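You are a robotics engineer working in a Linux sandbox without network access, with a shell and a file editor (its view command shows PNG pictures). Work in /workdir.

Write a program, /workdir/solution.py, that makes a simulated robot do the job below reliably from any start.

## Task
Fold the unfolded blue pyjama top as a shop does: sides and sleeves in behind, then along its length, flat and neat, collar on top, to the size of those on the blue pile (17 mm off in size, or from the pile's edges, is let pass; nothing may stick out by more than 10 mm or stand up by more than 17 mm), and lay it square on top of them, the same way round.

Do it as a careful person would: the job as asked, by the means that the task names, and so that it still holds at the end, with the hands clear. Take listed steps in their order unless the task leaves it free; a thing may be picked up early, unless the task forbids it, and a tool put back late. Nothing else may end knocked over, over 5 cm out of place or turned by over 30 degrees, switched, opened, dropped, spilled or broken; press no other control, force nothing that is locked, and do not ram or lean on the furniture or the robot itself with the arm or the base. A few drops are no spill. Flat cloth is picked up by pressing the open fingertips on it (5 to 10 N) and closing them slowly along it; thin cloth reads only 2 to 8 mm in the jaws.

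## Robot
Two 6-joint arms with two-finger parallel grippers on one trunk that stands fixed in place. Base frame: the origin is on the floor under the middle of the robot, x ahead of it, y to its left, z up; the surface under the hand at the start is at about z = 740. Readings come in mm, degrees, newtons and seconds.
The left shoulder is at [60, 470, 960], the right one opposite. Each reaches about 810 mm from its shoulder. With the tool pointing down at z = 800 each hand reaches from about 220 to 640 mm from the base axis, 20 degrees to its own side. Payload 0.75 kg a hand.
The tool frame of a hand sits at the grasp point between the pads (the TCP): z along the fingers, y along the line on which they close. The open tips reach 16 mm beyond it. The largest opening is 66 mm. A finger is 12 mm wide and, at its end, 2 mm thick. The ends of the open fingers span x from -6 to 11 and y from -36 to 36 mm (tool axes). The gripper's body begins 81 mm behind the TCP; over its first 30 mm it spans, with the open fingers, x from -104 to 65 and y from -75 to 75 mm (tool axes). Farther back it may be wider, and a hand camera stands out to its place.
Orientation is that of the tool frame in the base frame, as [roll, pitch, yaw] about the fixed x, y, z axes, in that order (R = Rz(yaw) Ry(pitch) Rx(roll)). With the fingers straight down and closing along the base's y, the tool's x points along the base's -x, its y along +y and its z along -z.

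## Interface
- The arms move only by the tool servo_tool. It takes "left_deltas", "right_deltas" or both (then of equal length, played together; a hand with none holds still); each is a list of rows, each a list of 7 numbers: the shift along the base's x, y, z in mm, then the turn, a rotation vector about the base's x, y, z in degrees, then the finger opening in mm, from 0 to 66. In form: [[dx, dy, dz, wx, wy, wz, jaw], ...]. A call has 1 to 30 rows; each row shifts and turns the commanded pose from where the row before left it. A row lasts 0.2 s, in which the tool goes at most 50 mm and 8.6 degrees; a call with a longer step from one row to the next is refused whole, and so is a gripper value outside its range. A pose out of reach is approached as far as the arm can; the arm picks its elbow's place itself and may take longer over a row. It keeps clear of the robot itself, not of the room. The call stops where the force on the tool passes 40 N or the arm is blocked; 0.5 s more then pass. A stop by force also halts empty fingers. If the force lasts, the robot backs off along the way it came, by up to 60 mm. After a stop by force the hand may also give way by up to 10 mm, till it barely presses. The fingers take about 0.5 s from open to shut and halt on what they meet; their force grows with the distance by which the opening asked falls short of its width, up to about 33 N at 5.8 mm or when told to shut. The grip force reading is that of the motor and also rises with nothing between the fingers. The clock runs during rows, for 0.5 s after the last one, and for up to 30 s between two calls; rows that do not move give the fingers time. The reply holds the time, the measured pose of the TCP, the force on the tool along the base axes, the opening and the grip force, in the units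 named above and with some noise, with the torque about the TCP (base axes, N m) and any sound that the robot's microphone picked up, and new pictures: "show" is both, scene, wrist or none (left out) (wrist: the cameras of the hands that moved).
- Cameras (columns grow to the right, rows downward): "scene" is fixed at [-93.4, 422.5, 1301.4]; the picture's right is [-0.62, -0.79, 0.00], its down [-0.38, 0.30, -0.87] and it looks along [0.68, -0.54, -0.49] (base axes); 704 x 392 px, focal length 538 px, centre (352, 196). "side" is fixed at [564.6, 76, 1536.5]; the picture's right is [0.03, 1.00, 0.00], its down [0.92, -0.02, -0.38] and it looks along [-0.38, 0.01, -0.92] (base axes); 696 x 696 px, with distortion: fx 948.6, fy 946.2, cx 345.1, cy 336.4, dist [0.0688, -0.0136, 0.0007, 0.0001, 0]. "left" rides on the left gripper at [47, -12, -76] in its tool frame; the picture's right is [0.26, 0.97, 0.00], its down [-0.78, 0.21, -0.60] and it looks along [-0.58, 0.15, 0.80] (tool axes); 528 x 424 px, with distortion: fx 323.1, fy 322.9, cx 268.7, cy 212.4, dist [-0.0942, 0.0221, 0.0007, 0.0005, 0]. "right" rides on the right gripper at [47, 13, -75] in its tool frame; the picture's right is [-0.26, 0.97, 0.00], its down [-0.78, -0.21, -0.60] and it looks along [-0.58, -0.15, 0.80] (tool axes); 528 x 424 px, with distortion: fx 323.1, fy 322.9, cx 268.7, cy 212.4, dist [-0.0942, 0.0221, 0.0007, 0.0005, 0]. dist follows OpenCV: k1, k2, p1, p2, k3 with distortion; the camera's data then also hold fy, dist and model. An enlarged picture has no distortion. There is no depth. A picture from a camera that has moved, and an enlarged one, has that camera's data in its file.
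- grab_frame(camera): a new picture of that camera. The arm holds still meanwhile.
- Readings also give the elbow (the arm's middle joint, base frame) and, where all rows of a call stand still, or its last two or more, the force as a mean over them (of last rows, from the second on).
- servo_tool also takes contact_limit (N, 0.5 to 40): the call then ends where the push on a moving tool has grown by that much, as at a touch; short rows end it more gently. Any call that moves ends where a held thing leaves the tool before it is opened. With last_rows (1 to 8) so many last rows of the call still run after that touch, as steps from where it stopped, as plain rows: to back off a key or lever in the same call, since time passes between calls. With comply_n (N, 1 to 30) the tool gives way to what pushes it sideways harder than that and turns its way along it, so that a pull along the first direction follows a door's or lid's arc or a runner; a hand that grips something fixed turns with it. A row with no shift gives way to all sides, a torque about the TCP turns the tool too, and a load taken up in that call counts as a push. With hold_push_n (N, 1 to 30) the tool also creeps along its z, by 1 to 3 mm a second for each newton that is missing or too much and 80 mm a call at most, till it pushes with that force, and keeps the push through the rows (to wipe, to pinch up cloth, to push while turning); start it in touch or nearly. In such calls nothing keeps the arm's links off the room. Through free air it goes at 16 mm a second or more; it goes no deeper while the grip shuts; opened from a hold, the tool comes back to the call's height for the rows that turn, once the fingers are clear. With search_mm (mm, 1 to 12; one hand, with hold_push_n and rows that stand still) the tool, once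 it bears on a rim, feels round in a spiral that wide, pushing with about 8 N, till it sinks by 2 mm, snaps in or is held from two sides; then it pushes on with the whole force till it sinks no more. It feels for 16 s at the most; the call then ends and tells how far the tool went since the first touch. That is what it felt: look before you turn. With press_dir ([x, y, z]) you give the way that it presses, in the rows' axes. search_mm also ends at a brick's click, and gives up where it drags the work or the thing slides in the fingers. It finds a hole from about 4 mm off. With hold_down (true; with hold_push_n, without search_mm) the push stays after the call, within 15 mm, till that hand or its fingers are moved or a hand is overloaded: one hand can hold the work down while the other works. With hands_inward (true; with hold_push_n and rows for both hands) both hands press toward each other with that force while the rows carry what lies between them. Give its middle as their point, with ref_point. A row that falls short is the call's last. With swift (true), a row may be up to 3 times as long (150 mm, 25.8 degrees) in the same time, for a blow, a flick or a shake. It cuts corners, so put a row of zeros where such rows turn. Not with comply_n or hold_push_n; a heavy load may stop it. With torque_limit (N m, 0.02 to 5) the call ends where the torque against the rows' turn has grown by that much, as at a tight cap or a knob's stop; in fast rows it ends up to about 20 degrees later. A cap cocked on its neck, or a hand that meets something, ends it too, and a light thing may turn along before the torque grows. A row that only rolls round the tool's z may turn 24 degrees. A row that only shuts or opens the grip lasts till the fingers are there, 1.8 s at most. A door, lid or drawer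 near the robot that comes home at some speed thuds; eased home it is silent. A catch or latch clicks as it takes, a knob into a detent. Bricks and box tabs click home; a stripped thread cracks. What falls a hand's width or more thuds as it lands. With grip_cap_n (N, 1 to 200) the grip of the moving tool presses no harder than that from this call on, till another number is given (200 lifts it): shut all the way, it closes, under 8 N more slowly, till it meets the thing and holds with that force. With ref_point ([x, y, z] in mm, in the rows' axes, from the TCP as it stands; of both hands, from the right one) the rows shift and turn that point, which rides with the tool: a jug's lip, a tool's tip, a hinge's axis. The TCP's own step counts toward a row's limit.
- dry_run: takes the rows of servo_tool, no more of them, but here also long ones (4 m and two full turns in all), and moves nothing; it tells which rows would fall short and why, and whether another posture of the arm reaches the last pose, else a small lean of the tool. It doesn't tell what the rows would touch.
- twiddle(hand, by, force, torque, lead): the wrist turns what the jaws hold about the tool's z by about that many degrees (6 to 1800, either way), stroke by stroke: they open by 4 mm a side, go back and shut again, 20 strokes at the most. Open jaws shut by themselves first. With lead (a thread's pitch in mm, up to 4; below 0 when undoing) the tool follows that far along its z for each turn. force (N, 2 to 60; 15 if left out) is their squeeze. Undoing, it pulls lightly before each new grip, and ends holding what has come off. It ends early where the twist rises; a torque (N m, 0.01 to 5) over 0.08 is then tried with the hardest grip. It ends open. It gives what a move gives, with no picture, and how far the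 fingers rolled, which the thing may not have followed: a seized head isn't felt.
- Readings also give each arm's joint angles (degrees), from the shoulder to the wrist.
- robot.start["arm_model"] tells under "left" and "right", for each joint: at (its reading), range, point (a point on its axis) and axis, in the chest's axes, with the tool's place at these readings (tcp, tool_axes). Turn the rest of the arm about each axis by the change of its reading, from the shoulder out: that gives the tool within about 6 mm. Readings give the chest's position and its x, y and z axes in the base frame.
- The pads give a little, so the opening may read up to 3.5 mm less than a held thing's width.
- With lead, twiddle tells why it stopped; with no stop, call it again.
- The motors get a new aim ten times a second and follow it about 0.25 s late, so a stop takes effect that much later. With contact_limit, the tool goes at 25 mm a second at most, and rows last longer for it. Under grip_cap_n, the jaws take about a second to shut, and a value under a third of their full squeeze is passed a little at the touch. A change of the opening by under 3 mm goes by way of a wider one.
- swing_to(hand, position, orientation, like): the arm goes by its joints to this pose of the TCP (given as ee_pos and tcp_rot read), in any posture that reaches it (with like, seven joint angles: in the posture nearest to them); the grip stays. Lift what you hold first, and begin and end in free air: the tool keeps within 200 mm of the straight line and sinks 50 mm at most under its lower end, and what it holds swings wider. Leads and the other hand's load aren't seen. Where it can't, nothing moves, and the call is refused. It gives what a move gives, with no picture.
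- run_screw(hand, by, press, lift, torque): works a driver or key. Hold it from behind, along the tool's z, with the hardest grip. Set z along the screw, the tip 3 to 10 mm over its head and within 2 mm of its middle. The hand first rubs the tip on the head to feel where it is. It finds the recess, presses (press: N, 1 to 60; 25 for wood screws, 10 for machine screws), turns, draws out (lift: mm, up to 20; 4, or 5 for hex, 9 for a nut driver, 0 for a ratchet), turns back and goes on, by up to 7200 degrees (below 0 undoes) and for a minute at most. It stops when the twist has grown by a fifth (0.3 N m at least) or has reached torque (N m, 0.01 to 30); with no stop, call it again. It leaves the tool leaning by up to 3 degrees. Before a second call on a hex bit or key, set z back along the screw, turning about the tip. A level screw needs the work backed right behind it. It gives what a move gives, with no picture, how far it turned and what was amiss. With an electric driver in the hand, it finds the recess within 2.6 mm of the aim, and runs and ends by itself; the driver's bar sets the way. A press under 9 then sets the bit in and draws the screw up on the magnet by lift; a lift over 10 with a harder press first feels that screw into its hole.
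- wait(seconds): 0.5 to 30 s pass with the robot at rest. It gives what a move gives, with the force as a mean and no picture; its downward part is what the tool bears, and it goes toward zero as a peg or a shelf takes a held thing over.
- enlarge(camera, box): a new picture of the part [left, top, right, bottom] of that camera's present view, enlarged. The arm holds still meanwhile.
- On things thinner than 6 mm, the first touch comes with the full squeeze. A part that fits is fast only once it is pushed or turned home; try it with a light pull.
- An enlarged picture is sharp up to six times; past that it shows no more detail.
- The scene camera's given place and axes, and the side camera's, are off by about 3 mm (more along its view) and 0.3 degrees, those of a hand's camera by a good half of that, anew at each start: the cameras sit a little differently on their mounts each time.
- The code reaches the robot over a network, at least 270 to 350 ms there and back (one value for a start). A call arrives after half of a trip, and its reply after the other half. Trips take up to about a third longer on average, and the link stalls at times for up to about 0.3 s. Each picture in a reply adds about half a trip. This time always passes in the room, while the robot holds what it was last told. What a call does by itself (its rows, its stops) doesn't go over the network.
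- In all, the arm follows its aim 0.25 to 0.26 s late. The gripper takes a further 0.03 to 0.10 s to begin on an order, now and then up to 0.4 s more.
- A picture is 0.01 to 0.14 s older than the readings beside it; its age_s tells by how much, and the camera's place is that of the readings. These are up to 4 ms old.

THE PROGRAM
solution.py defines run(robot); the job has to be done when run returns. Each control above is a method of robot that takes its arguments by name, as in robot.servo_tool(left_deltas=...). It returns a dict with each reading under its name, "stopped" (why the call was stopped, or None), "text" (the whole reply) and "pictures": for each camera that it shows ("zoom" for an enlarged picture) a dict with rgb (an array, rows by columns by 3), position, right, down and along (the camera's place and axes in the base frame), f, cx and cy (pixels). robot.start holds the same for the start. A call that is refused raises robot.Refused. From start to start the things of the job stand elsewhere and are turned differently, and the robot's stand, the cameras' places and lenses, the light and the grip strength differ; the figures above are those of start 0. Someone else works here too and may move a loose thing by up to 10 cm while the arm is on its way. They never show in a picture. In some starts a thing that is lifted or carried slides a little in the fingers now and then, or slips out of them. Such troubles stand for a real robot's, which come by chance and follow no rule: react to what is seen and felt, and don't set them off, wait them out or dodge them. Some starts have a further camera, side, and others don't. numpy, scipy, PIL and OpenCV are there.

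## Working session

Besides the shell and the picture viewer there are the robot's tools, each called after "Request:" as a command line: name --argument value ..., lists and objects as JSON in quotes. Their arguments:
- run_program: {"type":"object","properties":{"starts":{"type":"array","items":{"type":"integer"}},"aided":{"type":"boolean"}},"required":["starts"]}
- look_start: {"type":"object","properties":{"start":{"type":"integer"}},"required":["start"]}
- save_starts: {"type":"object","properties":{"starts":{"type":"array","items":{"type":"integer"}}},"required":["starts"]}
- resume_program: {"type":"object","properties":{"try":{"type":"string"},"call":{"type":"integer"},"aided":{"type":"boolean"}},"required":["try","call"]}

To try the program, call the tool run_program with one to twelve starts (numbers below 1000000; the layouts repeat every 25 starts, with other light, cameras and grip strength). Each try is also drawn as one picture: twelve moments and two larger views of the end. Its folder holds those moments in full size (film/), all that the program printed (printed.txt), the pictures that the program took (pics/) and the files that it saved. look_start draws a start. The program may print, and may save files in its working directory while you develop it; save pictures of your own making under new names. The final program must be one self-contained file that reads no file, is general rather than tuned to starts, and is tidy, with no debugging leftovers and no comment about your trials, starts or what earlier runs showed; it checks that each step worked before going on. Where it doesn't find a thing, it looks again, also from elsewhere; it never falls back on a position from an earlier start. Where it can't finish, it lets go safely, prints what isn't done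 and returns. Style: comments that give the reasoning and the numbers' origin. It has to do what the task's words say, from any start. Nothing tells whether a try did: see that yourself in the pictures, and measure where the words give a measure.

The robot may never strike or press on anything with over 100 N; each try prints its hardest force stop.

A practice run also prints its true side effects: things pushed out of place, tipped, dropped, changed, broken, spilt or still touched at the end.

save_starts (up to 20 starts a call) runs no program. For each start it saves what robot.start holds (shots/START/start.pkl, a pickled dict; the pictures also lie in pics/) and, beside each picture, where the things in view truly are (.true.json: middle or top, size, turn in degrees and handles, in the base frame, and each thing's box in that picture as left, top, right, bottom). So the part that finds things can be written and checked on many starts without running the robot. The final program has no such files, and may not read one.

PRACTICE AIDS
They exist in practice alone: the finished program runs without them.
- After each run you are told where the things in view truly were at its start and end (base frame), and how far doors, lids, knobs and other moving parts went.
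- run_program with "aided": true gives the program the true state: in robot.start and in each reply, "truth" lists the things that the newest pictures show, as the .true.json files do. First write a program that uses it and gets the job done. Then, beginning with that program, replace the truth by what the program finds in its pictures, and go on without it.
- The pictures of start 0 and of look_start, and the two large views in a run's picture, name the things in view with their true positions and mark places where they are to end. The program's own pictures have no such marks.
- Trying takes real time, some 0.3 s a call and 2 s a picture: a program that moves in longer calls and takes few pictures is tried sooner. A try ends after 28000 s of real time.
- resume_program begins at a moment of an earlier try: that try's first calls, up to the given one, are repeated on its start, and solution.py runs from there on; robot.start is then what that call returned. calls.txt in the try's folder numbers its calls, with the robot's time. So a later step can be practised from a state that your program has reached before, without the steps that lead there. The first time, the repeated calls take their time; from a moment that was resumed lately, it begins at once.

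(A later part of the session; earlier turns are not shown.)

```bash
cd /workdir; cat dev/p2_vision.py dev/p3_shapes.py
```

```text
# ---------------------------------------------------------------- seeing

class View:
    """A picture, the place of its camera, and the points where blue cloth borders on the table."""

    def __init__(self, picture, camera, arm=None):
        self.camera, self.arm = camera, arm
        self.rgb = picture["rgb"]
        self.lens = np.array([[picture["f"], 0, picture["cx"]], [0, picture.get("fy", picture["f"]), picture["cy"]],
                              [0, 0, 1.0]])
        self.dist = np.array(picture.get("dist", np.zeros(5)), float)
        self.given = (np.array(picture["position"], float),
                      np.array([picture["right"], picture["down"], picture["along"]], float).T)
        if arm is not None:     # keep a hand camera's place in the tool's frame
            self.joints = arm.joints
            tcp, axes, _ = arm.forward(self.joints)
            self.given = (axes.T @ (self.given[0] - tcp), axes.T @ self.given[1])

    def segment(self, cast):
        """Sort the pixels; cast is the ratio of blue to red that this camera gives to white."""
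        smooth = cv2.GaussianBlur(self.rgb.astype(np.float32), (0, 0), 0.9)
        red, blue = smooth[..., 0] * cast, smooth[..., 2]
        # The cloth has 1.73 times as much blue as red and the table as much of each; the
        # robot's black parts stay under 58 of 255.
        self.lit = smooth.max(axis=2) > 58
        self.cloth = cv2.morphologyEx(((blue > 1.32 * red) & self.lit).astype(np.uint8), cv2.MORPH_OPEN,
                                      np.ones((3, 3), np.uint8))
        self.bare = self.lit & (blue < 1.2 * red)
        contours = [c[:, 0] for c in cv2.findContours(self.cloth, cv2.RETR_LIST, cv2.CHAIN_APPROX_NONE)[0]
                    if len(c) > 60]
        pixels = np.vstack([c[::3] for c in contours] + [np.zeros((0, 2))]).astype(np.float32)
        along = np.vstack([(np.roll(c, -3, 0) - np.roll(c, 3, 0))[::3] for c in contours] + [np.zeros((0, 2))])
        outward = np.c_[-along[:, 1], along[:, 0]] / np.maximum(np.linalg.norm(along, axis=1), 1e-6)[:, None]
        self.edge = self.outward = np.zeros((0, 3))
        if len(pixels) == 0:
            return
        # Across a true edge the surplus of blue falls to nothing while red rises; where a
        # finger hides the cloth, red falls too. The edge is where half of the surplus is gone.
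        steps = np.arange(-4.0, 5.1, 1.0)
        probe = (pixels[:, None] + steps[:, None] * outward[:, None]).astype(np.float32)
        surplus, reds = (cv2.remap(layer, probe, None, cv2.INTER_LINEAR, borderValue=0) for layer in (blue - red, red))
        inside, outside = surplus[:, :2].mean(axis=1), surplus[:, -2:].mean(axis=1)
        good = (inside > 15) & (outside < 0.35 * inside)
        good &= (reds[:, -2:].min(axis=1) > 1.1 * reds[:, :2].mean(axis=1)) & (reds[:, 0] > 0)
        good &= reds.min(axis=1) > 0.55 * reds[:, 0]
        level = (surplus - outside[:, None]) / np.maximum(inside - outside, 1.0)[:, None]
        shift = steps[0] - 0.5 + np.clip(2.0 * level - 0.5, 0.0, 1.0).sum(axis=1)
        if good.any():
            pixels = (pixels + shift[:, None] * outward)[good]
            self.edge = self.rays(pixels)
            self.outward = self.rays(pixels + outward[good]) - self.edge

    def rays(self, pixels):
        """Directions through pixels, in the camera's axes."""
        flat = cv2.undistortPoints(np.asarray(pixels, float).reshape(-1, 1, 2), self.lens, self.dist)[:, 0]
        return np.c_[flat, np.ones(len(flat))]

    def place(self, mount):
        """Put the camera where it truly is, given the error of its mount (a shift and a turn)."""
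        self.origin, self.axes = self.given[0] + mount[:3], turn(mount[3:]) @ self.given[1]
        self.frame = np.eye(3)
        if self.arm is not None:
            self.tcp, self.frame, self.jacobian = self.arm.forward(self.joints + self.arm.offset)
            self.origin, self.axes = self.tcp + self.frame @ self.origin, self.frame @ self.axes

    def on_plane(self, rays, height):
        """Where rays meet a level plane, and their course for each mm of height."""
        ways = rays @ self.axes.T
        drift = ways / np.minimum(ways[:, 2:], -1e-3)
        return self.origin + drift * (height - self.origin[2]), drift

    def sample(self, layer, points):
        """A layer of the picture at points of the room; 0 where they are out of view."""
        local = (points - self.origin) @ self.axes
        depth = np.maximum(local[..., 2], 1e-3)
        x, y = local[..., 0] / depth, local[..., 1] / depth
        r2 = np.minimum(x * x + y * y, 4.0)
        k1, k2, p1, p2, _ = self.dist
        grow = 1 + k1 * r2 + k2 * r2 * r2
        u = self.lens[0, 0] * (x * grow + 2 * p1 * x * y + p2 * (r2 + 2 * x * x)) + self.lens[0, 2]
        v = self.lens[1, 1] * (y * grow + 2 * p2 * x * y + p1 * (r2 + 2 * y * y)) + self.lens[1, 2]
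        grid = np.clip(np.stack([u, v], axis=-1), -9.0, 9999.0).astype(np.float32)
        grid[r2 >= 4.0] = -9.0
        return cv2.remap(layer, grid, None, cv2.INTER_LINEAR, borderValue=0)


def place_points(points, pose):
    """Points of a thing's own frame in the base frame; pose is x, y and the turn in degrees."""
    points = np.array(points, float)
    points[..., :2] = points[..., :2] @ turn(pose[2] * UP)[:2, :2].T + pose[:2]
    return points


def own_points(points, pose):
    return (np.asarray(points, float)[..., :2] - pose[:2]) @ turn(pose[2] * UP)[:2, :2]


def nearest_side(ground, drift, outward, polygon, use=None):
    """For each ray the nearest side of an anticlockwise polygon that faces the same way as its edge.

    A ray meets the table at ground and lies drift farther on for each mm of height.
    Gives the side, how far along it the ray passes, its outward normal and the distance.
    """
    sides = np.roll(polygon, -1, axis=0) - polygon
    heights, sides = polygon[:, 2] + sides[:, 2] / 2, sides[:, :2]
    normals = np.c_[sides[:, 1], -sides[:, 0]] / np.linalg.norm(sides, axis=1)[:, None]
    offsets = ground[:, None] + drift[:, None] * heights[:, None] - polygon[:, :2]
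    share = np.clip((offsets * sides).sum(axis=2) / (sides * sides).sum(axis=1), 0.0, 1.0)
    distance = np.linalg.norm(offsets - share[..., None] * sides, axis=2)
    distance[outward @ normals.T < 0.7 * np.linalg.norm(outward, axis=1)[:, None]] = 1e4
    if use is not None:
        distance[:, ~use] = 1e4
    side, each = distance.argmin(axis=1), np.arange(len(ground))
    return side, share[each, side], normals[side], distance[each, side]


class Eyes:
    """Takes pictures and fits outlines to them, and with the outlines the errors of arms and cameras."""

    # How far off each thing may be: a joint's reading in degrees, a camera's mount in mm and degrees.
    JOINT_SPREAD = [1.0, 0.8, 1.0, 2.5, 2.0, 2.0]
    HAND_MOUNT_SPREAD = [1.5, 1.5, 1.5, 0.25, 0.25, 0.25]
    FIXED_MOUNT_SPREAD = [3.0, 3.0, 5.0, 0.3, 0.3, 0.3]

    def __init__(self, start, arms):
        self.arms = arms
        self.cameras = list(start["pictures"])
        self.slots, spread = {}, []
        for key, values in ([((name, "joints"), self.JOINT_SPREAD) for name in arms]
                            + [((c, "mount"), self.HAND_MOUNT_SPREAD if c in arms else self.FIXED_MOUNT_SPREAD)
                               for c in self.cameras] + [("table", [2.0])]):
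            self.slots[key] = slice(len(spread), len(spread) + len(values))
            spread += values
        self.errors = np.zeros(len(spread))
        self.certainty = np.diag(np.array(spread) ** -2.0)
        self.cast = {}
        for camera, picture in start["pictures"].items():      # the white table is the reddest thing in view
            pixels = cv2.GaussianBlur(picture["rgb"].astype(np.float32), (0, 0), 1.5).reshape(-1, 3)
            grey = pixels[np.abs(np.log((pixels[:, 2] + 1) / (pixels[:, 0] + 1))) < 0.3]
            white = grey[grey[:, 0] > np.percentile(grey[:, 0], 93)]
            self.cast[camera] = float(np.median(white[:, 2] / white[:, 0]))

    @property
    def table(self):
        return 740.0 + float(self.errors[self.slots["table"]][0])

    def views(self, reply):
        found = []
        for camera, picture in reply["pictures"].items():
            view = View(picture, camera, self.arms.get(camera))
            view.segment(self.cast[camera])
            found.append(view)
        self.place(found)
        return found

    def place(self, views):
        for name, arm in self.arms.items():
            arm.offset = self.errors[self.slots[name, "joints"]].copy()
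        for view in views:
            view.place(self.errors[self.slots[view.camera, "mount"]])

    def plan(self, views, points):
        """For a grid of points: 1 where the views show cloth, -1 where bare table, 0 where neither."""
        votes = sum(v.sample(v.cloth.astype(np.float32) - v.bare, points) for v in views)
        return np.clip(votes, -1.0, 1.0)

    def fit(self, views, outline, guess, spread, gates=(25, 12, 6, 4, 3), calibrate=False, use=None):
        """Fit the numbers of outline(numbers), corners with their heights over the table, to the views' edges.

        Gauss-Newton; edge points farther off than the gate of a round are left out.
        With calibrate, the errors of arms and cameras are fitted along and kept.
        Gives the numbers, their standard errors and the edge points that were matched.
        """
        guess, count = np.array(guess, float), len(self.errors)
        numbers, known = guess.copy(), self.errors.copy()
        free = slice(0 if calibrate else count, None)
        for gate in gates:
            self.place(views)
            polygon = outline(numbers)
            moves = np.stack([(outline(numbers + 0.01 * e) - polygon) / 0.01 for e in np.eye(len(numbers))], axis=-1)
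            normal = np.diag(np.r_[np.zeros(count), np.array(spread, float) ** -2.0])
            normal[:count, :count] = self.certainty
            pull = normal @ np.r_[known - self.errors, guess - numbers]
            matched = [np.zeros((0, 4))]
            for view in views:
                ground, drift = view.on_plane(view.edge, self.table)
                outward = view.on_plane(view.edge + view.outward, self.table)[0] - ground
                side, share, n, distance = nearest_side(ground[:, :2], drift[:, :2], outward[:, :2], polygon, use)
                near = distance < gate
                if near.sum() < 5:
                    continue
                ground, drift, outward, side, share, n = (a[near] for a in (ground, drift, outward, side, share, n))
                after = (side + 1) % len(polygon)
                points = ground + drift * (polygon[side, 2] * (1 - share) + polygon[after, 2] * share)[:, None]
                miss = ((points - polygon[side])[:, :2] * n).sum(axis=1)
                # How the miss changes when the ray is shifted, then when the camera is shifted and turned.
                slope = np.c_[n, -(n * drift[:, :2]).sum(axis=1)]
                rows = np.zeros((len(miss), len(pull)))
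                twist = np.radians(np.cross(points - view.origin, slope))
                rows[:, self.slots[view.camera, "mount"]] = np.c_[slope @ view.frame, twist @ view.frame]
                if view.arm is not None:
                    twist = np.radians(np.cross(points - view.tcp, slope))
                    rows[:, self.slots[view.camera, "joints"]] = np.c_[slope, twist] @ view.jacobian
                rows[:, self.slots["table"]] = -slope[:, 2:]
                moved = moves[side] * (1 - share)[:, None, None] + moves[after] * share[:, None, None]
                rows[:, count:] = -(moved * slope[..., None]).sum(axis=1)
                # A point is good to about a pixel, and to the cloth's thickness where seen at a slant. Its
                # neighbours share its error, so a picture counts as no more than 40 independent points.
                error2 = 0.5 + (outward * outward).sum(axis=1) * 0.5 + 2.0 * slope[:, 2] ** 2
                weight = (1 - (distance[near] / gate) ** 2) ** 2 / error2 * min(0.4, 40.0 / len(miss))
                normal += rows.T @ (rows * weight[:, None])
                pull -= rows.T @ (miss * weight)
                matched.append(np.c_[points[:, :2], side, miss])
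            covariance = np.linalg.inv(normal[free, free])
            step = covariance @ pull[free]
            numbers += step[-len(numbers):]
            if calibrate:
                self.errors += step[:count]
        if calibrate:
            self.certainty = np.linalg.inv(covariance[:count, :count])
        self.place(views)
        return numbers, np.sqrt(np.diag(covariance))[-len(numbers):], np.vstack(matched)


# ---------------------------------------------------------------- the top's shape

# The left half of a short-sleeved top, in its own frame: the origin is the middle of the hem and
# the collar lies toward -x. Hem corner, armpit, the cuff's two ends (the outer one is blunt),
# shoulder, the collar's foot and tip, and the neckline. The fit scales it to the top that is seen.
HALF_TOP = np.array([(0, 166), (-263, 166), (-247, 202.5), (-339, 260), (-348, 251), (-381, 196.5), (-410, 140),
                     (-440, 64), (-451, 53), (-438, 32), (-434, 0)], float)
FLAT_HEIGHT = 4.0       # of the flat top's edge over the table


def top_outline(numbers):
    """numbers: x, y, turn, and by how many percent the top is longer and wider than HALF_TOP."""
    whole = np.vstack([HALF_TOP, HALF_TOP[-2::-1] * [1, -1]])
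    return place_points(np.c_[whole * (1 + numbers[3:5] / 100.0), np.full(len(whole), FLAT_HEIGHT)], numbers)


def table_grid(height, cell, x=(100.0, 800.0), y=(-560.0, 720.0)):
    xs, ys = np.meshgrid(np.arange(*x, cell), np.arange(*y, cell), indexing="ij")
    return np.dstack([xs, ys, np.full_like(xs, height)])


def search(eyes, views, outline, ignore=None):
    """A rough pose of an outline: it is slid and turned over the plan of the table.

    Cloth counts for a pose just inside the outline and against it just outside; the
    middle is left out, as a print may be white. Cloth within the polygon ignore is left out too.
    """
    cell, reach, band = 8.0, 44, np.ones((9, 9), np.uint8)
    grid = table_grid(eyes.table + outline[:, 2].mean(), cell)
    plan = eyes.plan(views, grid)
    if ignore is not None:
        cv2.fillPoly(plan, [np.round((ignore[:, :2] - grid[0, 0, :2]) / cell)[:, ::-1].astype(np.int32)], 0.0)
    plan, middle = np.pad(plan, reach), (outline.max(axis=0) + outline.min(axis=0)) / 2
    best = (-np.inf, None)
    for angle in range(-180, 180, 5):
        origin = -place_points(middle, [0, 0, angle])[:2]
        corners = place_points(outline, [*origin, angle])[:, 1::-1] / cell + reach
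        shape = cv2.fillPoly(np.zeros((2 * reach + 1,) * 2, np.float32), [np.round(corners).astype(np.int32)], 1.0)
        score = cv2.matchTemplate(plan, 2 * shape - cv2.erode(shape, band) - cv2.dilate(shape, band), cv2.TM_CCORR)
        row, column = np.unravel_index(score.argmax(), score.shape)
        if score[row, column] > best[0]:
            best = (score[row, column], np.r_[grid[row, column, :2] + origin, angle])
    return best[1]


def coverage(outline, matched):
    """The share of an outline's length along which edge points were found."""
    ends = np.roll(outline, -1, axis=0)
    marks = np.vstack([np.linspace(a, b, int(np.linalg.norm(b - a) / 5.0) + 1, endpoint=False)
                       for a, b in zip(outline, ends)])
    if len(matched) == 0:
        return 0.0
    return float((np.linalg.norm(marks[:, None, :2] - matched[:, :2], axis=2).min(axis=1) < 8.0).mean())


ROLL_HEIGHT = 11.0      # a fold rolls to about twice this height, and is widest half-way up


def shoulder_line(half_width):
    """How far from the hem the shoulder's edge lies at this distance from the middle."""
    return float(np.interp(half_width, HALF_TOP[7:4:-1, 1], HALF_TOP[7:4:-1, 0]))


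def strip_outline(numbers):
    """The top with its sides folded in: x, y, turn, then the half-widths at hem, middle and shoulder, left and right."""
    halves = []
    for side, (hem, middle, shoulder) in ((1, numbers[3:6]), (-1, numbers[6:9])):
        half = np.array([(0, hem - 30, FLAT_HEIGHT), (0, hem, ROLL_HEIGHT), (-200, middle, ROLL_HEIGHT),
                         (shoulder_line(shoulder), shoulder, ROLL_HEIGHT)]
                        + [(u, v, FLAT_HEIGHT) for u, v in HALF_TOP[7:]])
        halves.append(half * [1, side, 1])
    return place_points(np.vstack([halves[0], halves[1][-2::-1]]), numbers)


def packet_outline(numbers, base=0.0):
    """A folded top, its collar toward +x: x, y and turn of its middle, length and width."""
    end, side = numbers[3] / 2, numbers[4] / 2
    tip = HALF_TOP[:, 0].min()
    half = np.array([(end + tip - u, v, 14.0) for u, v in HALF_TOP[:6:-1]]
                    + [(end + tip - shoulder_line(side), side, 18.0), (-end + 12, side, 18.0), (-end, side - 25, 16.0)])
    return place_points(np.vstack([half, half[:0:-1] * [1, -1, 1]]) + base * UP, numbers)


PILE_HEIGHT = 42.0      # two folded tops
# The left half of a top on the pile, seen from above: neckline, collar, shoulder, side and fold.
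HALF_FOLDED = np.array([(96, 0), (99, 28), (108, 51), (97, 61), (88, 88), (-98, 88), (-109, 72), (-114, 35)], float)


def pile_outline(numbers):
    """numbers: x, y and turn of the upper top, its collar toward +x, and by how many percent it is larger."""
    whole = np.vstack([HALF_FOLDED, HALF_FOLDED[:0:-1] * [1, -1]]) * (1 + numbers[3] / 100.0)
    return place_points(np.c_[whole, np.full(len(whole), PILE_HEIGHT - 8.0)], numbers)
```

```bash
cd /workdir; cat runs/015_start224/log.txt | cut -c1-260; cat shw.py pv.py tr.py off.py pk.py sheet.py fake.py
```

```text
#1 1.8s rt5 calibrate  | l [ 268.6  119.9 1147. ] e=[-1.4 -0.1 -3. ] F=[-2.8  4.6 -4.5] gap=66.0 | r [ 271.1 -159.8 1148.1] e=[ 1.1  0.2 -1.9] F=[-0.6 -1.4 -2.8] gap=66.0
   truth [[586, 187, 742], [679, -132, 742], [371, -312, 743], [229, 172, 743]] neck [215.0, -95.0, 742.0] top 748.0 open 1.0
#2 4.9s rt9 calibrate  | l [328.1 129.6 860.9] e=[-1.9 -0.4  0.9] F=[-0.4 -0.5  1.3] gap=66.0 | r [ 330.6 -190.4  861.2] e=[ 0.6 -0.4  1.2] F=[0.3 0.8 2.5] gap=66.0
#3 7.3s rt12 calibrate  | l [430.1 130.  900.4] e=[0.1 0.  0.4] F=[-5.6  4.3 -0.6] gap=66.0 | r [ 430.3 -188.9  900. ] e=[ 0.3  1.1 -0. ] F=[-6.  -2.9 -0.8] gap=66.0
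top [631.   30.6  16.6   0.   -0.1] [0.9 1.3 0.1 0.2 0.2] 2101 0.6297194392528968 cov 1.0 table 740.6378636599363 [-1.1 -0.2  0.1  2.3  1.5 -5.5] [ 0.4  0.2 -0.1 -0.2  0.1  3.7]
#4 10.6s rt17 look_at_pile pile0 | l [ 342.   380.2 1120.8] e=[2.  0.2 0.8] F=[ 0.3 -0.2 -2.7] gap=66.0
pile [333.1 389.7  -3.8  -0.7] [0.9539473684210527, 0.8506493506493507]
#5 14.5s rt20 slide reach | l [431.7 102.6 754.1] e=[-0.6  0.9  3.4] F=[ 1.9 -1.2  2.1] gap=0.0 | r [ 503.4 -137.7  752.3] e=[-0.4  0.1  1.6] F=[1.4 0.8 0.7] gap=0.0
#6 18.1s rt49 slide slide | l [514.5 114.1 743.2] e=[82.1 12.3 -7.4] F=[-5.9  4.3  6.1] gap=0.0 | r [ 516.1 -134.4  740.3] e=[ 12.3   3.4 -10.4] F=[-6.5 -4.6  5.6] gap=0.0
   truth [[674, 157, 742], [686, -163, 742], [350, -272, 742], [338, 230, 742]] neck [256.0, -22.0, 742.0] top 756.0 open 1.0
#7 19.3s rt63 slide off | l [512.3 114.6 777.1] e=[-2.2  0.5 -1.1] F=[ 0.1 -0.7 -1.1] gap=0.0 | r [ 514.8 -135.7  771.9] e=[-1.3 -1.3 -3.4] F=[ 1.2  1.3 -2.7] gap=0.0
   truth [[675, 155, 742], [686, -168, 742], [350, -272, 742], [338, 231, 742]] neck [255.0, -22.0, 742.0] top 753.0 open 1.0
#8 22.0s rt68 survey survey0 | l [ 328.8  190.1 1024.3] e=[-1.2  0.1  4.3] F=[ 2.6 -2.6  0.4] gap=66.0 | r [ 330.3 -189.3 1024.7] e=[0.3 0.7 4.7] F=[2.8 3.6 0.7] gap=66.0
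squared [688.7  -8.5   1.7   0.   -0.1] [0.1 0.3 0.1 0.  0. ] 745 1.1044768288046454 cov 0.7478991596638656
#10 25.3s rt72 hover hover | l [341.4 237.7 834.6] e=[-2.7  1.8  1.8] F=[ 0.5 -1.1  1.4] gap=40.0 | r [ 358.7 -275.2  836.8] e=[-0.9 -1.6  4. ] F=[1.3 0.4 2.5] gap=40.0
#11 26.9s rt75 hover hover | l [344.  236.7 783.2] e=[0.  0.8 0.3] F=[-0.4  0.2  0.7] gap=40.0 | r [ 358.7 -275.4  783.6] e=[-0.9 -1.8  0.7] F=[ 1.1 -0.3  2.7] gap=40.0
  refit [ 0.1 -0.5  0. ] 71
  refit [ 0.1 -0.   0. ] 72
#12 29.0s rt80 pinch down | l [343.9 237.3 749.1] e=[-0.3  1.9  0.3] F=[0.1 0.1 1.3] gap=40.0 | r [ 357.9 -273.8  749.5] e=[-1.8 -0.2  0.7] F=[0.5 0.3 1.9] gap=40.0
#13 31.2s rt97 pinch press | l [343.1 237.4 742.9] e=[-1.2  2.  -6. ] F=[-3.9  4.   9.7] gap=40.5 | r [ 358.7 -274.3  741. ] e=[-1.1 -0.7 -7.8] F=[-4.6 -3.9 16.9] gap=40.2
   truth [[675, 155, 742], [686, -168, 742], [350, -272, 741], [338, 230, 741]] neck [255.0, -22.0, 742.0] top 753.0 open 1.0
#14 33.2s rt121 pinch close | l [347.5 216.7 742.8] e=[  4.4 -20.8  -0.1] F=[-4.2  3.9 11.4] gap=2.5 | r [ 357.4 -257.8  740.5] e=[-1.2 16.6 -0.5] F=[-2.3 -3.9  9.9] gap=2.2
   truth [[675, 155, 742], [686, -168, 742], [349, -260, 740], [341, 217, 740]] neck [256.0, -22.0, 742.0] top 753.0 open 1.0
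#15 36.8s rt172 fold_sides over | r [354.5   7.4 801.6] e=[-1.6  1.2  7.1] F=[-3.9 -5.1  0.5] gap=2.2
   truth [[675, 155, 742], [686, -121, 756], [347, 5, 801], [342, 215, 740]] neck [256.0, -22.0, 742.0] top 805.0 open 0.81
#16 38.6s rt192 fold_sides over2 | r [324.3  33.9 757.5] e=[-2.   1.5 -1.1] F=[0.9 1.4 0.1] gap=2.2
   truth [[678, 154, 742], [667, -112, 746], [318, 32, 757], [342, 215, 740]] neck [255.0, -22.0, 742.0] top 771.0 open 0.77
#17 40.1s rt206 fold_sides open | r [325.6  45.7 759.5] e=[-0.3  1.3  0.8] F=[-3.8 -7.7  0.8] gap=30.2
   truth [[678, 154, 742], [667, -113, 747], [327, 40, 751], [342, 215, 740]] neck [255.0, -22.0, 742.0] top 771.0 open 0.78
#18 43.0s rt237 fold_sides up | r [ 331.4 -217.   900.8] e=[1.4 3.  0.8] F=[ 3.1  2.7 -0.7] gap=66.0
   truth [[678, 154, 742], [667, -113, 747], [327, 40, 751], [343, 215, 740]] neck [255.0, -22.0, 742.0] top 771.0 open 0.78
#19 46.3s rt275 fold_sides over | l [357.3 -43.6 800.6] e=[-0.3 -0.1  6. ] F=[-3.5  6.7 -0.3] gap=2.5
   truth [[685, 98, 753], [667, -113, 747], [329, 36, 753], [351, -44, 794]] neck [255.0, -22.0, 742.0] top 803.0 open 0.58
#20 48.1s rt292 fold_sides over2 | l [330.  -71.7 759.4] e=[ 0.6 -0.1  0.8] F=[ 0.9 -1.6  1.7] gap=2.5
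   truth [[676, 69, 747], [667, -113, 747], [328, 27, 760], [326, -70, 747]] neck [255.0, -22.0, 742.0] top 771.0 open 0.53
#21 49.6s rt305 fold_sides open | l [328.7 -85.1 758. ] e=[-1.1 -1.6 -0.7] F=[-3.3  6.9  0.8] gap=30.5
   truth [[676, 69, 747], [667, -113, 747], [329, 30, 758], [331, -70, 751]] neck [255.0, -21.0, 742.0] top 771.0 open 0.54
#22 52.6s rt313 fold_sides up | l [331.6 217.9 899. ] e=[ 1.6 -2.1 -1. ] F=[ 2.6 -2.5 -0.6] gap=66.0
   truth [[676, 69, 747], [667, -113, 747], [329, 30, 758], [332, -70, 753]] neck [255.0, -21.0, 742.0] top 771.0 open 0.54
#23 54.2s rt316 survey survey1 | l [ 331.7  189.5 1021.5] e=[ 1.7 -0.5  1.5] F=[-0.7  0.1 -3. ] gap=66.0 | r [ 331.3 -188.1 1019.1] e=[ 1.3  1.9 -0.9] F=[ 1.  -0.8 -2.3] gap=66.0
strip [688.1 -13.3   1.  105.9  94.3  93.2 122.6  80.7  96.2] [0.2 1.8 0.2 2.  1.1 0.7 2.1 1.1 0.7] 745 1.5544319900654326 cov 0.828996282527881
#25 59.3s rt321 hover hover2 | l [256.1  57.3 846.4] e=[-1.7  0.1  0.6] F=[-1.1  1.6  0.7] gap=39.0 | r [ 260.4 -103.1  847.9] e=[-1.3 -1.3  2.2] F=[ 0.6 -0.2  1.5] gap=39.0
#26 60.8s rt324 hover hover2 | l [256.9  58.2 791. ] e=[-0.9  1.   0.3] F=[ 0.6 -0.7  0.9] gap=39.0 | r [ 260.6 -102.6  791.9] e=[-1.2 -0.8  1.1] F=[0.5 1.1 2. ] gap=39.0
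#27 62.4s rt325 pinch down | l [258.   58.1 772. ] e=[ 0.2  0.9 20.3] F=[ 1.1 -1.8  1. ] gap=39.0 | r [ 261.3 -102.3  764.9] e=[-0.5 -0.5 13.2] F=[-0.5  1.7  1. ] gap=39.0
#28 64.6s rt334 pinch press | l [259.3  59.  753.1] e=[1.4 1.8 1.4] F=[2.4 0.3 3.3] gap=39.0 | r [ 260.9 -103.5  744.4] e=[-0.9 -1.7 -7.3] F=[-2.9 -6.  13.3] gap=39.5
#29 66.5s rt352 pinch close | l [271.9  51.3 744.8] e=[12.6 -7.7 -8.4] F=[-2.4  3.1  5.1] gap=0.0 | r [276.3 -93.8 740.6] e=[15.4  9.6 -3.8] F=[-3.8 -3.1 10.5] gap=0.0
   truth [[676, 69, 747], [667, -113, 747], [330, 30, 759], [333, -70, 753]] neck [259.0, -22.0, 742.0] top 771.0 open 0.52
#30 68.3s rt377 let_go letgo | l [272.4  50.8 747.6] e=[18.4 -8.5 -1.2] F=[ 2.2 -3.3  4.7] gap=18.5 | r [268.3 -99.1 749.9] e=[9.6 3.3 5.3] F=[ 2.5  3.  -3.2] gap=19.0
   truth [[676, 69, 747], [667, -113, 747], [329, 31, 758], [333, -70, 754]] neck [255.0, -22.0, 742.0] top 771.0 open 0.54
#31 69.9s rt391 let_go letgo | l [269.5  57.  787.8] e=[ 15.4  -2.3 -11. ] F=[ 0.4  1.1 -3.1] gap=38.5 | r [ 266.4 -100.3  798.1] e=[7.7 2.1 3.5] F=[-0.7 -0.9 -2.5] gap=39.0
   truth [[674, 66, 747], [663, -112, 746], [323, 37, 757], [328, -62, 754]] neck [248.0, -18.0, 742.0] top 770.0 open 0.55
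#32 71.2s rt393 hover hover2 | l [270.2  57.1 789.4] e=[12.4 -0.1 -1.3] F=[-1.   1.2 -1.4] gap=38.5 | r [ 266.2 -103.9  790. ] e=[ 4.5 -2.1 -0.8] F=[-1.7 -2.7  0.8] gap=39.0
#33 72.9s rt396 pinch down | l [263.   55.1 767.2] e=[ 5.1 -2.1 15.4] F=[ 1.4 -1.3  1.5] gap=38.5 | r [267.1 -98.  756.3] e=[5.3 3.8 4.5] F=[1.4 1.6 1.5] gap=39.0
#34 75.2s rt414 pinch press | l [259.7  57.3 748.1] e=[ 1.9  0.1 -3.7] F=[-0.3  3.   7.5] gap=38.5 | r [262.6 -99.9 744.6] e=[ 0.9  1.9 -7.1] F=[-2.2 -6.1 20. ] gap=39.2
#35 77.8s rt440 pinch close | l [273.8  49.1 744.4] e=[14.1 -8.2 -3.7] F=[-2.8  3.9  7.6] gap=2.2 | r [275.8 -91.4 742. ] e=[13.1  8.5 -2.7] F=[-3.  -4.4  9. ] gap=2.0
   truth [[673, 67, 747], [662, -112, 747], [326, 34, 756], [332, -63, 753]] neck [254.0, -18.0, 742.0] top 770.0 open 0.53
#36 80.4s rt462 half raise | l [195.3  46.5 895.3] e=[ 8.7 -1.1  4.7] F=[ 1.4 -4.1 -1.2] gap=2.2 | r [193.9 -86.8 895.7] e=[4.8 7.9 5.1] F=[ 1.2  3.6 -1.2] gap=2.0
   truth [[524, 74, 747], [526, -104, 747], [225, 29, 836], [226, -61, 830]] neck [159.0, -15.0, 887.0] top 904.0 open 0.47
   truth [[524, 74, 747], [526, -104, 747], [225, 29, 836], [226, -61, 831]] neck [160.0, -15.0, 887.0] top 904.0 open 0.47
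hem [524.3  -9.8  -0.5] [520.1 -16.3   1. ] [0.3 0.3 0.2] 252 [  3 110   0   0   0   0   0   0   0   0   0   0  34   7  98]
#38 84.1s rt490 half flip | l [522.8  54.2 800.1] e=[11.5 -5.7  1.5] F=[-4.9  4.1  0.3] gap=2.2 | r [518.4 -77.4 800.1] e=[8.5 4.9 1.4] F=[-5.8 -4.4  0.6] gap=2.0
   truth [[524, 73, 747], [526, -105, 747], [509, -75, 746], [471, 47, 757]] neck [505.0, -4.0, 787.0] top 818.0 open 0.28
#39 86.1s rt504 half lay | l [516.4  60.3 769.3] e=[ 2.1  0.4 -9.3] F=[-4.   2.7  0.5] gap=2.2 | r [517.1 -78.9 781.5] e=[4.2 3.5 2.9] F=[-0.3  1.   2.2] gap=2.0
   truth [[524, 73, 746], [526, -105, 747], [508, -75, 745], [472, 48, 757]] neck [519.0, -4.0, 774.0] top 803.0 open 0.29
#40 88.6s rt521 half open2 | l [552.   67.  784.9] e=[ 7.4 -6.7  6.3] F=[-7.7  5.4  0.7] gap=37.2 | r [546.2 -92.1 778.7] e=[3.3 4.6 0. ] F=[-6.9 -4.6  1.5] gap=37.0
   truth [[522, 72, 746], [526, -105, 747], [508, -75, 745], [471, 47, 758]] neck [558.0, -3.0, 750.0] top 786.0 open 0.32
#41 90.2s rt529 half up2 | l [559.5  64.8 835.6] e=[  9.5 -11.4  -3.1] F=[-2.4  1.6  2. ] gap=37.2 | r [548.6 -94.4 807.3] e=[  0.3   4.9 -31.3] F=[-1.1 -1.3 -1.4] gap=37.0
#42 95.9s rt537 survey survey2 | l [309.9 212.1 977.7] e=[-20.1  22.1 -42.3] F=[ 2.6 -2.7  0. ] gap=66.0 | r [ 326.8 -191.3 1001.2] e=[ -3.2  -1.3 -18.8] F=[3.6 2.4 0. ] gap=66.0
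packet [447.9  -6.7   2.1 234.2 214.2] [0.2 0.2 0.1 0.4 0.5] 424 cov 0.9485714285714286
#44 99.2s rt542 look_at_pile pile2 | l [ 318.4  366.1 1096.5] e=[ -6.5  -2.5 -23.5] F=[-2.9  0.9 -3.3] gap=66.0
pile [332.1 389.2  -4.1  -0.7] [0.9407894736842105, 0.7987012987012987]
#45 102.4s rt543 hover hover3 | l [453.4  93.2 864.3] e=[-1.   2.1  4.4] F=[-3.3  2.5  0.9] gap=52.0 | r [ 277.8 -300.   988.7] e=[ -2.2   0.  -11.3] F=[2.2 2.  0.2] gap=66.0
#46 103.9s rt546 hover hover3 | l [454.9  90.2 806.4] e=[ 0.5 -1.   1.5] F=[ 0.9 -0.5  1. ] gap=52.0 | r [ 280.  -300.1  998.4] e=[ 0.  -0.1 -1.6] F=[ 0.2 -0.4 -2.8] gap=66.0
#47 106.0s rt551 pinch down | l [454.3  90.5 757.7] e=[-0.  -0.6  1.8] F=[ 1.8 -0.4  2.2] gap=52.0
   truth [[522, 72, 746], [526, -105, 747], [508, -75, 745], [471, 47, 754]] neck [558.0, -2.0, 742.0] top 778.0 open 0.32
#48 108.3s rt566 pinch press | l [455.6  90.3 751.1] e=[ 1.2 -0.9 -4.8] F=[-4.9  5.5 15.9] gap=52.2
   truth [[522, 72, 747], [526, -105, 747], [508, -75, 745], [471, 47, 750]] neck [558.0, -2.0, 742.0] top 778.0 open 0.32
#49 110.2s rt583 pinch close | l [461.7  66.8 750.9] e=[  6.1 -23.5  -0.3] F=[-4.6  4.7 13. ] gap=8.0
   truth [[527, 65, 747], [527, -104, 747], [509, -74, 745], [476, 42, 747]] neck [559.0, -1.0, 742.0] top 780.0 open 0.31
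#50 112.0s rt602 carry hang | l [454.   83.8 813. ] e=[-0.7  3.1 -7.6] F=[ 2.6 -2.7 -1.8] gap=4.5
   truth [[531, 71, 748], [526, -104, 747], [509, -73, 745], [465, 88, 773]] neck [547.0, 25.0, 751.0] top 837.0 open 0.31
#51 114.8s rt618 carry bring | l [336.5 317.3 845. ] e=[-5.8 -0.3 -5.7] F=[ 3.5 -1.5 -1.7] gap=4.5
   truth [[484, 201, 754], [395, 45, 748], [395, 81, 746], [349, 324, 807]] neck [443.0, 277.0, 776.0] top 870.0 open 0.35
#52 117.5s rt638 carry lay3 | l [350.7 473.5 806. ] e=[-0.1 -5.9 -0.6] F=[-2.7 -1.5  0.8] gap=4.5
   truth [[448, 285, 750], [343, 159, 751], [355, 193, 745], [363, 462, 782]] neck [453.0, 393.0, 783.0] top 831.0 open 0.37
#53 119.5s rt652 carry open3 | l [351.8 492.8 806.4] e=[-0.  -6.7 -0.3] F=[-2.8 -1.6 -0.5] gap=49.5
   truth [[448, 285, 750], [343, 159, 751], [355, 193, 745], [364, 462, 783]] neck [453.0, 392.0, 783.0] top 823.0 open 0.38
#54 121.2s rt660 carry up3 | l [352.1 504.2 874.3] e=[-0.4 -7.2 -2.3] F=[-0.7 -0.8 -2.3] gap=49.5
#55 123.6s rt663 look_at_pile pile1 | l [ 325.7  374.1 1117.7] e=[ 0.8  5.5 -2.3] F=[-4.1  1.1 -3.2] gap=65.5
placed [  4.7  -1.    6.6 233.4 226.4] cov 0.6
#56 128.2s rt667 main profile | l [352.3 200.5 804.7] e=[6.3 3.3 4.7] F=[-1.5  1.5  1.8] gap=65.5
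# shw.py run tag camera starts...: top-down pictures
import sys
from plan import *; from sheet import sheet
def pick(run,s,tag,cam,k=-1):
    d,l=L(f'{run}_start{s}'); v=[v for v in l['views'] if v['tag']==tag and v['camera']==cam]
    return asp(v[k]) if v else None
def lab(im,t): im=np.ascontiguousarray(im); cv2.putText(im,str(t),(40,40),0,.8,(255,0,0),2); return im
if __name__=='__main__':
    run,tag,cam=sys.argv[1:4]; ims=[]
    for s in sys.argv[4:]:
        for c in cam.split(','):
            p=pick(run,s,tag,c.upper().lower())
            if p: ims.append(lab(td(p,z=750,s=1.1,x=(190,740),y=(-220,220)) if c.islower() else p['rgb'],s))
    sheet(ims,cols=min(4,len(ims)) if cam.islower() else 3,**(dict(w=400,h=500) if cam.islower() else {}))
from shw import *
from tmpl import truth
def own(p,pose,z,r=(150,130),s=.5):
    U,V=np.meshgrid(np.arange(r[0],-r[0],-s),np.arange(r[1],-r[1],-s),indexing='ij')
    c,sn=np.cos(np.radians(pose[2])),np.sin(np.radians(pose[2]))
    P=np.stack([pose[0]+U*c-V*sn,pose[1]+U*sn+V*c,np.full_like(U,z)],-1)
    uv,d=geo.proj(p,P); im=cv2.remap(p['rgb'],uv[...,0].astype('f4'),uv[...,1].astype('f4'),cv2.INTER_LINEAR)
    cv2.rectangle(im,(int((r[1]-94.5)/s),int((r[0]-114.5)/s)),(int((r[1]+94.5)/s),int((r[0]+114.5)/s)),(255,255,0),1)
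    return im
def pilepose(s):
    t=truth(int(s)%25)[1][0]; return np.r_[t['centre'][:2],t['yaw']+90]
if __name__=='__main__':
    ims=[]
    for k in (0,1):
      for s in (107,110,124):
        ims.append(lab(own(pick('009',s,'pile0','left',k),pilepose(s),776),s))
    sheet(ims,cols=3,w=440,h=508)
# tr.py run tags starts: truth after given tags, and lines starting with given words
import sys,re
run,tags=sys.argv[1],sys.argv[2].split(',')
for s in sys.argv[3:]:
    L=open(f'/workdir/runs/{run}_start{s}/log.txt').read().split('\n'); out=[]; last=''; 
    for i,l in enumerate(L):
        if l.strip().startswith('truth'): last=l
        w=l.split()
        if not w: continue
        if w[0] in tags: out.append(w[0]+' '+re.sub(r'\s+',' ',l[l.index('['):l.index(']')+1]))
        if l[0]=='#' and len(w)>4 and w[4] in tags:
            t=L[i+1] if L[i+1].strip().startswith('truth') else last
            out.append(w[4]+' '+('gap '+','.join(re.findall(r'gap=([0-9.]+)',l)) if w[4]=='close' else t[9:].replace(', ',',').replace('.0','').split(' open')[0]))
    print(s,' | '.join(out))
# offline: rebuild Eyes and Views from a run's log
import pickle,numpy as np,glob,sys
g={}
exec(''.join(open(f'/workdir/dev/{f}.py').read() for f in ('p1_arm','p2_vision','p3_shapes','p4_motion')),g)
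globals().update({k:v for k,v in g.items() if not k.startswith('__')})
np.set_printoptions(precision=1,suppress=True,linewidth=200)
class Log:
    def __init__(s,run,start):
        s.l=pickle.load(open(f'/workdir/runs/{run}_start{start}/log.pkl','rb')); st=pickle.load(open(f'/workdir/shots/{int(start)%25}/start.pkl','rb'))
        s.arms={h:Arm(h,st) for h in('left','right')}; s.eyes=Eyes(st,s.arms); s.eyes.cast=s.l['cast']
    def views(s,tag,cams=None):
        out=[]
        for v in s.l['views']:
            if v['tag']==tag and (cams is None or v['camera'] in cams):
                w=View.__new__(View); w.camera=v['camera']; w.arm=None; w.rgb=v['rgb']; w.lens=v['lens']; w.dist=v['dist']; w.given=(v['origin'],v['axes']); w.n=v['n']
                w.segment(s.eyes.cast[w.camera]); out.append(w)
                if (w.camera,'mount') not in s.eyes.slots: s.eyes.slots[w.camera,'mount']=s.eyes.slots['scene','mount']
        s.eyes.errors[s.eyes.slots['table']]=s.l['errors'][-1]
        s.eyes.place(out); return out
    def truth(s,tag,name='unf',k=-1):
        return [t for n,g_,t in s.l['truths'] if g_==tag and t['name'].startswith(name)][k]
import pickle,numpy as np,glob,sys
for d in sorted(sum([glob.glob(f'runs/{r}_start*') for r in sys.argv[1:]],[])):
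    try: l=pickle.load(open(d+'/log.pkl','rb'))
    except Exception: continue
    T={}
    for n,tag,t in l.get('truths',[]):
        if t.get('name','').startswith('unf') and 'own_corners' in t: T[tag]=t
    if 'survey2' not in T: continue
    t=T['survey2']; oc=np.array(t['own_corners']); h=oc[:2,:2].mean(0); v=oc[0,:2]-oc[1,:2]; v/=np.linalg.norm(v); u=np.array([v[1],-v[0]])
    c=np.array(t['corners'])[:,:2]-h; cu=np.sort(c@u); cv=np.sort(c@v); nk=(np.array(t['neck'][:2])-h)
    r=T.get('raise'); 
    print(d[5:],'lower %.0f'%-cu[:2].mean(),'neck-hem %.0f,%.0f z%.0f'%(nk@u,nk@v,t['neck'][2]),'W',cv.round(),'top',t['top_z'],'hem',h.round(),'moved %.0f'%(h[0]-np.array(r['own_corners'])[:2,0].mean()) if r else '')
import sys, cv2, numpy as np, glob
def sheet(files,out='pics/a.png',cols=3,w=528,h=424,gamma=0.75):
    ims=[]
    for f in files:
        im=cv2.imread(f) if isinstance(f,str) else f[:,:,::-1]
        k=min(w/im.shape[1],h/im.shape[0]); im=cv2.resize(im,None,fx=k,fy=k,interpolation=cv2.INTER_AREA if k<1 else cv2.INTER_CUBIC)
        im=(255*(im/255.)**gamma).astype(np.uint8)
        c=np.zeros((h,w,3),np.uint8); c[:im.shape[0],:im.shape[1]]=im[:h,:w]
        if isinstance(f,str): cv2.putText(c,f.split('/')[-1][:-4],(4,16),0,.55,(0,255,255),1)
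        ims.append(c)
    while len(ims)%cols: ims.append(np.zeros((h,w,3),np.uint8))
    cv2.imwrite(out,np.vstack([np.hstack(ims[i:i+cols]) for i in range(0,len(ims),cols)]))
if __name__=='__main__':
    d=glob.glob(f'/workdir/runs/{sys.argv[1]}*')[0]
    sheet([f for n in sys.argv[2:] for f in sorted(glob.glob(f'{d}/pics/{n}*.png'))])
# dry check of a program against a perfect arm (pictures are the start's)
import pickle,sys,os,numpy as np
from scipy.spatial.transform import Rotation as Rot
g={}; exec(open('/workdir/solution.py').read(),g)
class Fake:
    fake=1
    class Refused(Exception): pass
    def __init__(s,i):
        s.start=pickle.load(open(f'/workdir/shots/{i%25}/start.pkl','rb')); s.A={h:g['Arm'](h,s.start) for h in('left','right')}; s.cur=dict(s.start); s.P={}; sys.path.insert(0,'/workdir'); o=os.getcwd(); os.chdir('/workdir'); from tmpl import truth; s.start['truth']=truth(i%25)[1]; os.chdir(o)
    def pic(s,c):
        p=dict(s.start['pictures'][c])
        if c in s.A:
            a=s.A[c]; v=g['View'](p,c,g['Arm'](c,s.start)); t,R,_=a.forward(a.joints); v.origin=t+R@v.given[0]; v.axes=R@v.given[1]
            p.update(position=v.origin,right=v.axes[:,0],down=v.axes[:,1],along=v.axes[:,2])
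        else: v=g['View'](p,c); v.origin,v.axes=v.given
        import cv2
        sys.path.insert(0,'/workdir'); os_=os.getcwd(); os.chdir('/workdir'); from tmpl import truth; sh,pl,hem,u,_=truth(int(sys.argv[1])%25); os.chdir(os_)
        h,w=p['rgb'].shape[:2]; U,V=np.meshgrid(np.arange(w),np.arange(h)); Q=v.on_plane(v.rays(np.c_[U.ravel(),V.ravel()]),744)[0]
        tex=np.zeros((2000,2000,3),np.uint8); tex[:]=(150,150,155)
        pose=g['SPY'].__dict__.get('goal',np.r_[hem,g['angle_of'](u),0,0])
        cv2.fillPoly(tex,[np.int32((g['top_outline'](pose)[:,:2]+1000)*16)],(85,120,152),cv2.LINE_AA,4)
        p['rgb']=cv2.remap(tex,np.clip(Q[:,:2]+1000,0,1999).reshape(h,w,2).astype('f4'),None,cv2.INTER_LINEAR); return p
    def servo_tool(s,show='none',swift=False,**kw):
        pics={}; s.cur=dict(s.cur)
        for h,a in s.A.items():
            for r in kw.get(h+'_deltas',[]):
                assert np.linalg.norm(r[:3])<=50*(1+2*swift) and np.linalg.norm(r[3:6])<=8.6*(1+2*swift) and 0<=r[6]<=66 and len(kw[h+'_deltas'])<=30,r
                a.command=(a.command[0]+r[:3],g['turn'](np.array(r[3:6]))@a.command[1]); q,e=a.inverse(*a.command,a.joints)
                if e>1: print('unreachable',g['SPY'].tag,h,a.command[0],e,q)
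                if np.abs(q-a.joints).max()>(30 if not swift else 60): print('jump',g['SPY'].tag,h,a.command[0],q-a.joints)
                a.joints=q; s.cur[h+'_finger_gap']=max(6,r[6])
            s.cur[h+'_joint angles']=np.insert(a.joints,2,0)
            if h+'_deltas' in kw and show in('wrist','both'): pics[h]=s.pic(h)
        s.cur['time_s']+=.8+.2*max(len(kw.get(h+'_deltas',[])) for h in s.A); s.cur['pictures']=pics; return s.cur
    def grab_frame(s,camera): return dict(pictures={camera:s.pic(camera)})
    def dry_run(s,**kw): return dict(text='')
d=f'/tmp/fake_start{sys.argv[1]}'; os.makedirs(d,exist_ok=True); os.chdir(d); g['run'](Fake(int(sys.argv[1])))
```

```bash
cd /workdir; ls runs/015_start224 runs/015_start224/film; ls runs/015_start224/pics | head -80; cat shots/0/pics/000_scene.true.json
```

```text
runs/015_start224:
calls.txt
film
film.png
log.pkl
log.txt
pics
printed.txt
solution.py

runs/015_start224/film:
00_0s.png
01_15s.png
02_29s.png
03_43s.png
04_54s.png
05_65s.png
06_75s.png
07_84s.png
08_96s.png
09_108s.png
10_118s.png
11_129s.png
000_left.json
000_left.png
000_right.json
000_right.png
000_scene.json
000_scene.png
000_side.json
000_side.png
001_left.json
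001_left.png
001_right.json
001_right.png
002_left.json
002_left.png
002_right.json
002_right.png
003_left.json
003_left.png
003_right.json
003_right.png
005_left.json
005_left.png
010_left.json
010_left.png
010_right.json
010_right.png
010_scene.json
010_scene.png
011_side.json
011_side.png
013_left.json
013_left.png
013_right.json
013_right.png
016_left.json
016_left.png
016_right.json
016_right.png
017_left.json
017_left.png
017_right.json
017_right.png
029_left.json
029_left.png
029_right.json
029_right.png
029_scene.json
029_scene.png
030_side.json
030_side.png
033_left.json
033_left.png
033_right.json
033_right.png
035_left.json
035_left.png
035_right.json
035_right.png
037_left.json
037_left.png
037_right.json
037_right.png
041_left.json
041_left.png
041_right.json
041_right.png
043_left.json
043_left.png
043_right.json
043_right.png
045_left.json
045_left.png
045_right.json
045_right.png
046_left.json
046_left.png
046_right.json
046_right.png
046_scene.json
046_scene.png
{"time_s": 0.0, "things": [{"name": "unfolded blue pyjama top", "centre": [436.0, 49.0, 742.0], "corners": [[349.0, -214.0, 743.0], [684.0, -91.0, 742.0], [648.0, 240.0, 742.0], [295.0, 288.0, 743.0]], "top_z": 748.0, "own_corners": [[648.0, 240.0, 742.0], [684.0, -91.0, 742.0], [349.0, -214.0, 743.0], [295.0, 288.0, 743.0]], "lies_open": 1.0, "neck": [234.0, 27.0, 742.0], "box": [158, 215, 485, 392]}, {"name": "folded blue pyjama top", "centre": [361.0, 475.0, 771.0], "size": [189.0, 229.0, 21.0], "yaw": -84.0, "tilt": 0, "foot_top_z": [761.0, 782.0]}, {"name": "folded blue pyjama top", "centre": [361.0, 482.0, 750.0], "size": [189.0, 229.0, 21.0], "yaw": -87.0, "tilt": 0, "foot_top_z": [738.0, 762.0]}]}
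```

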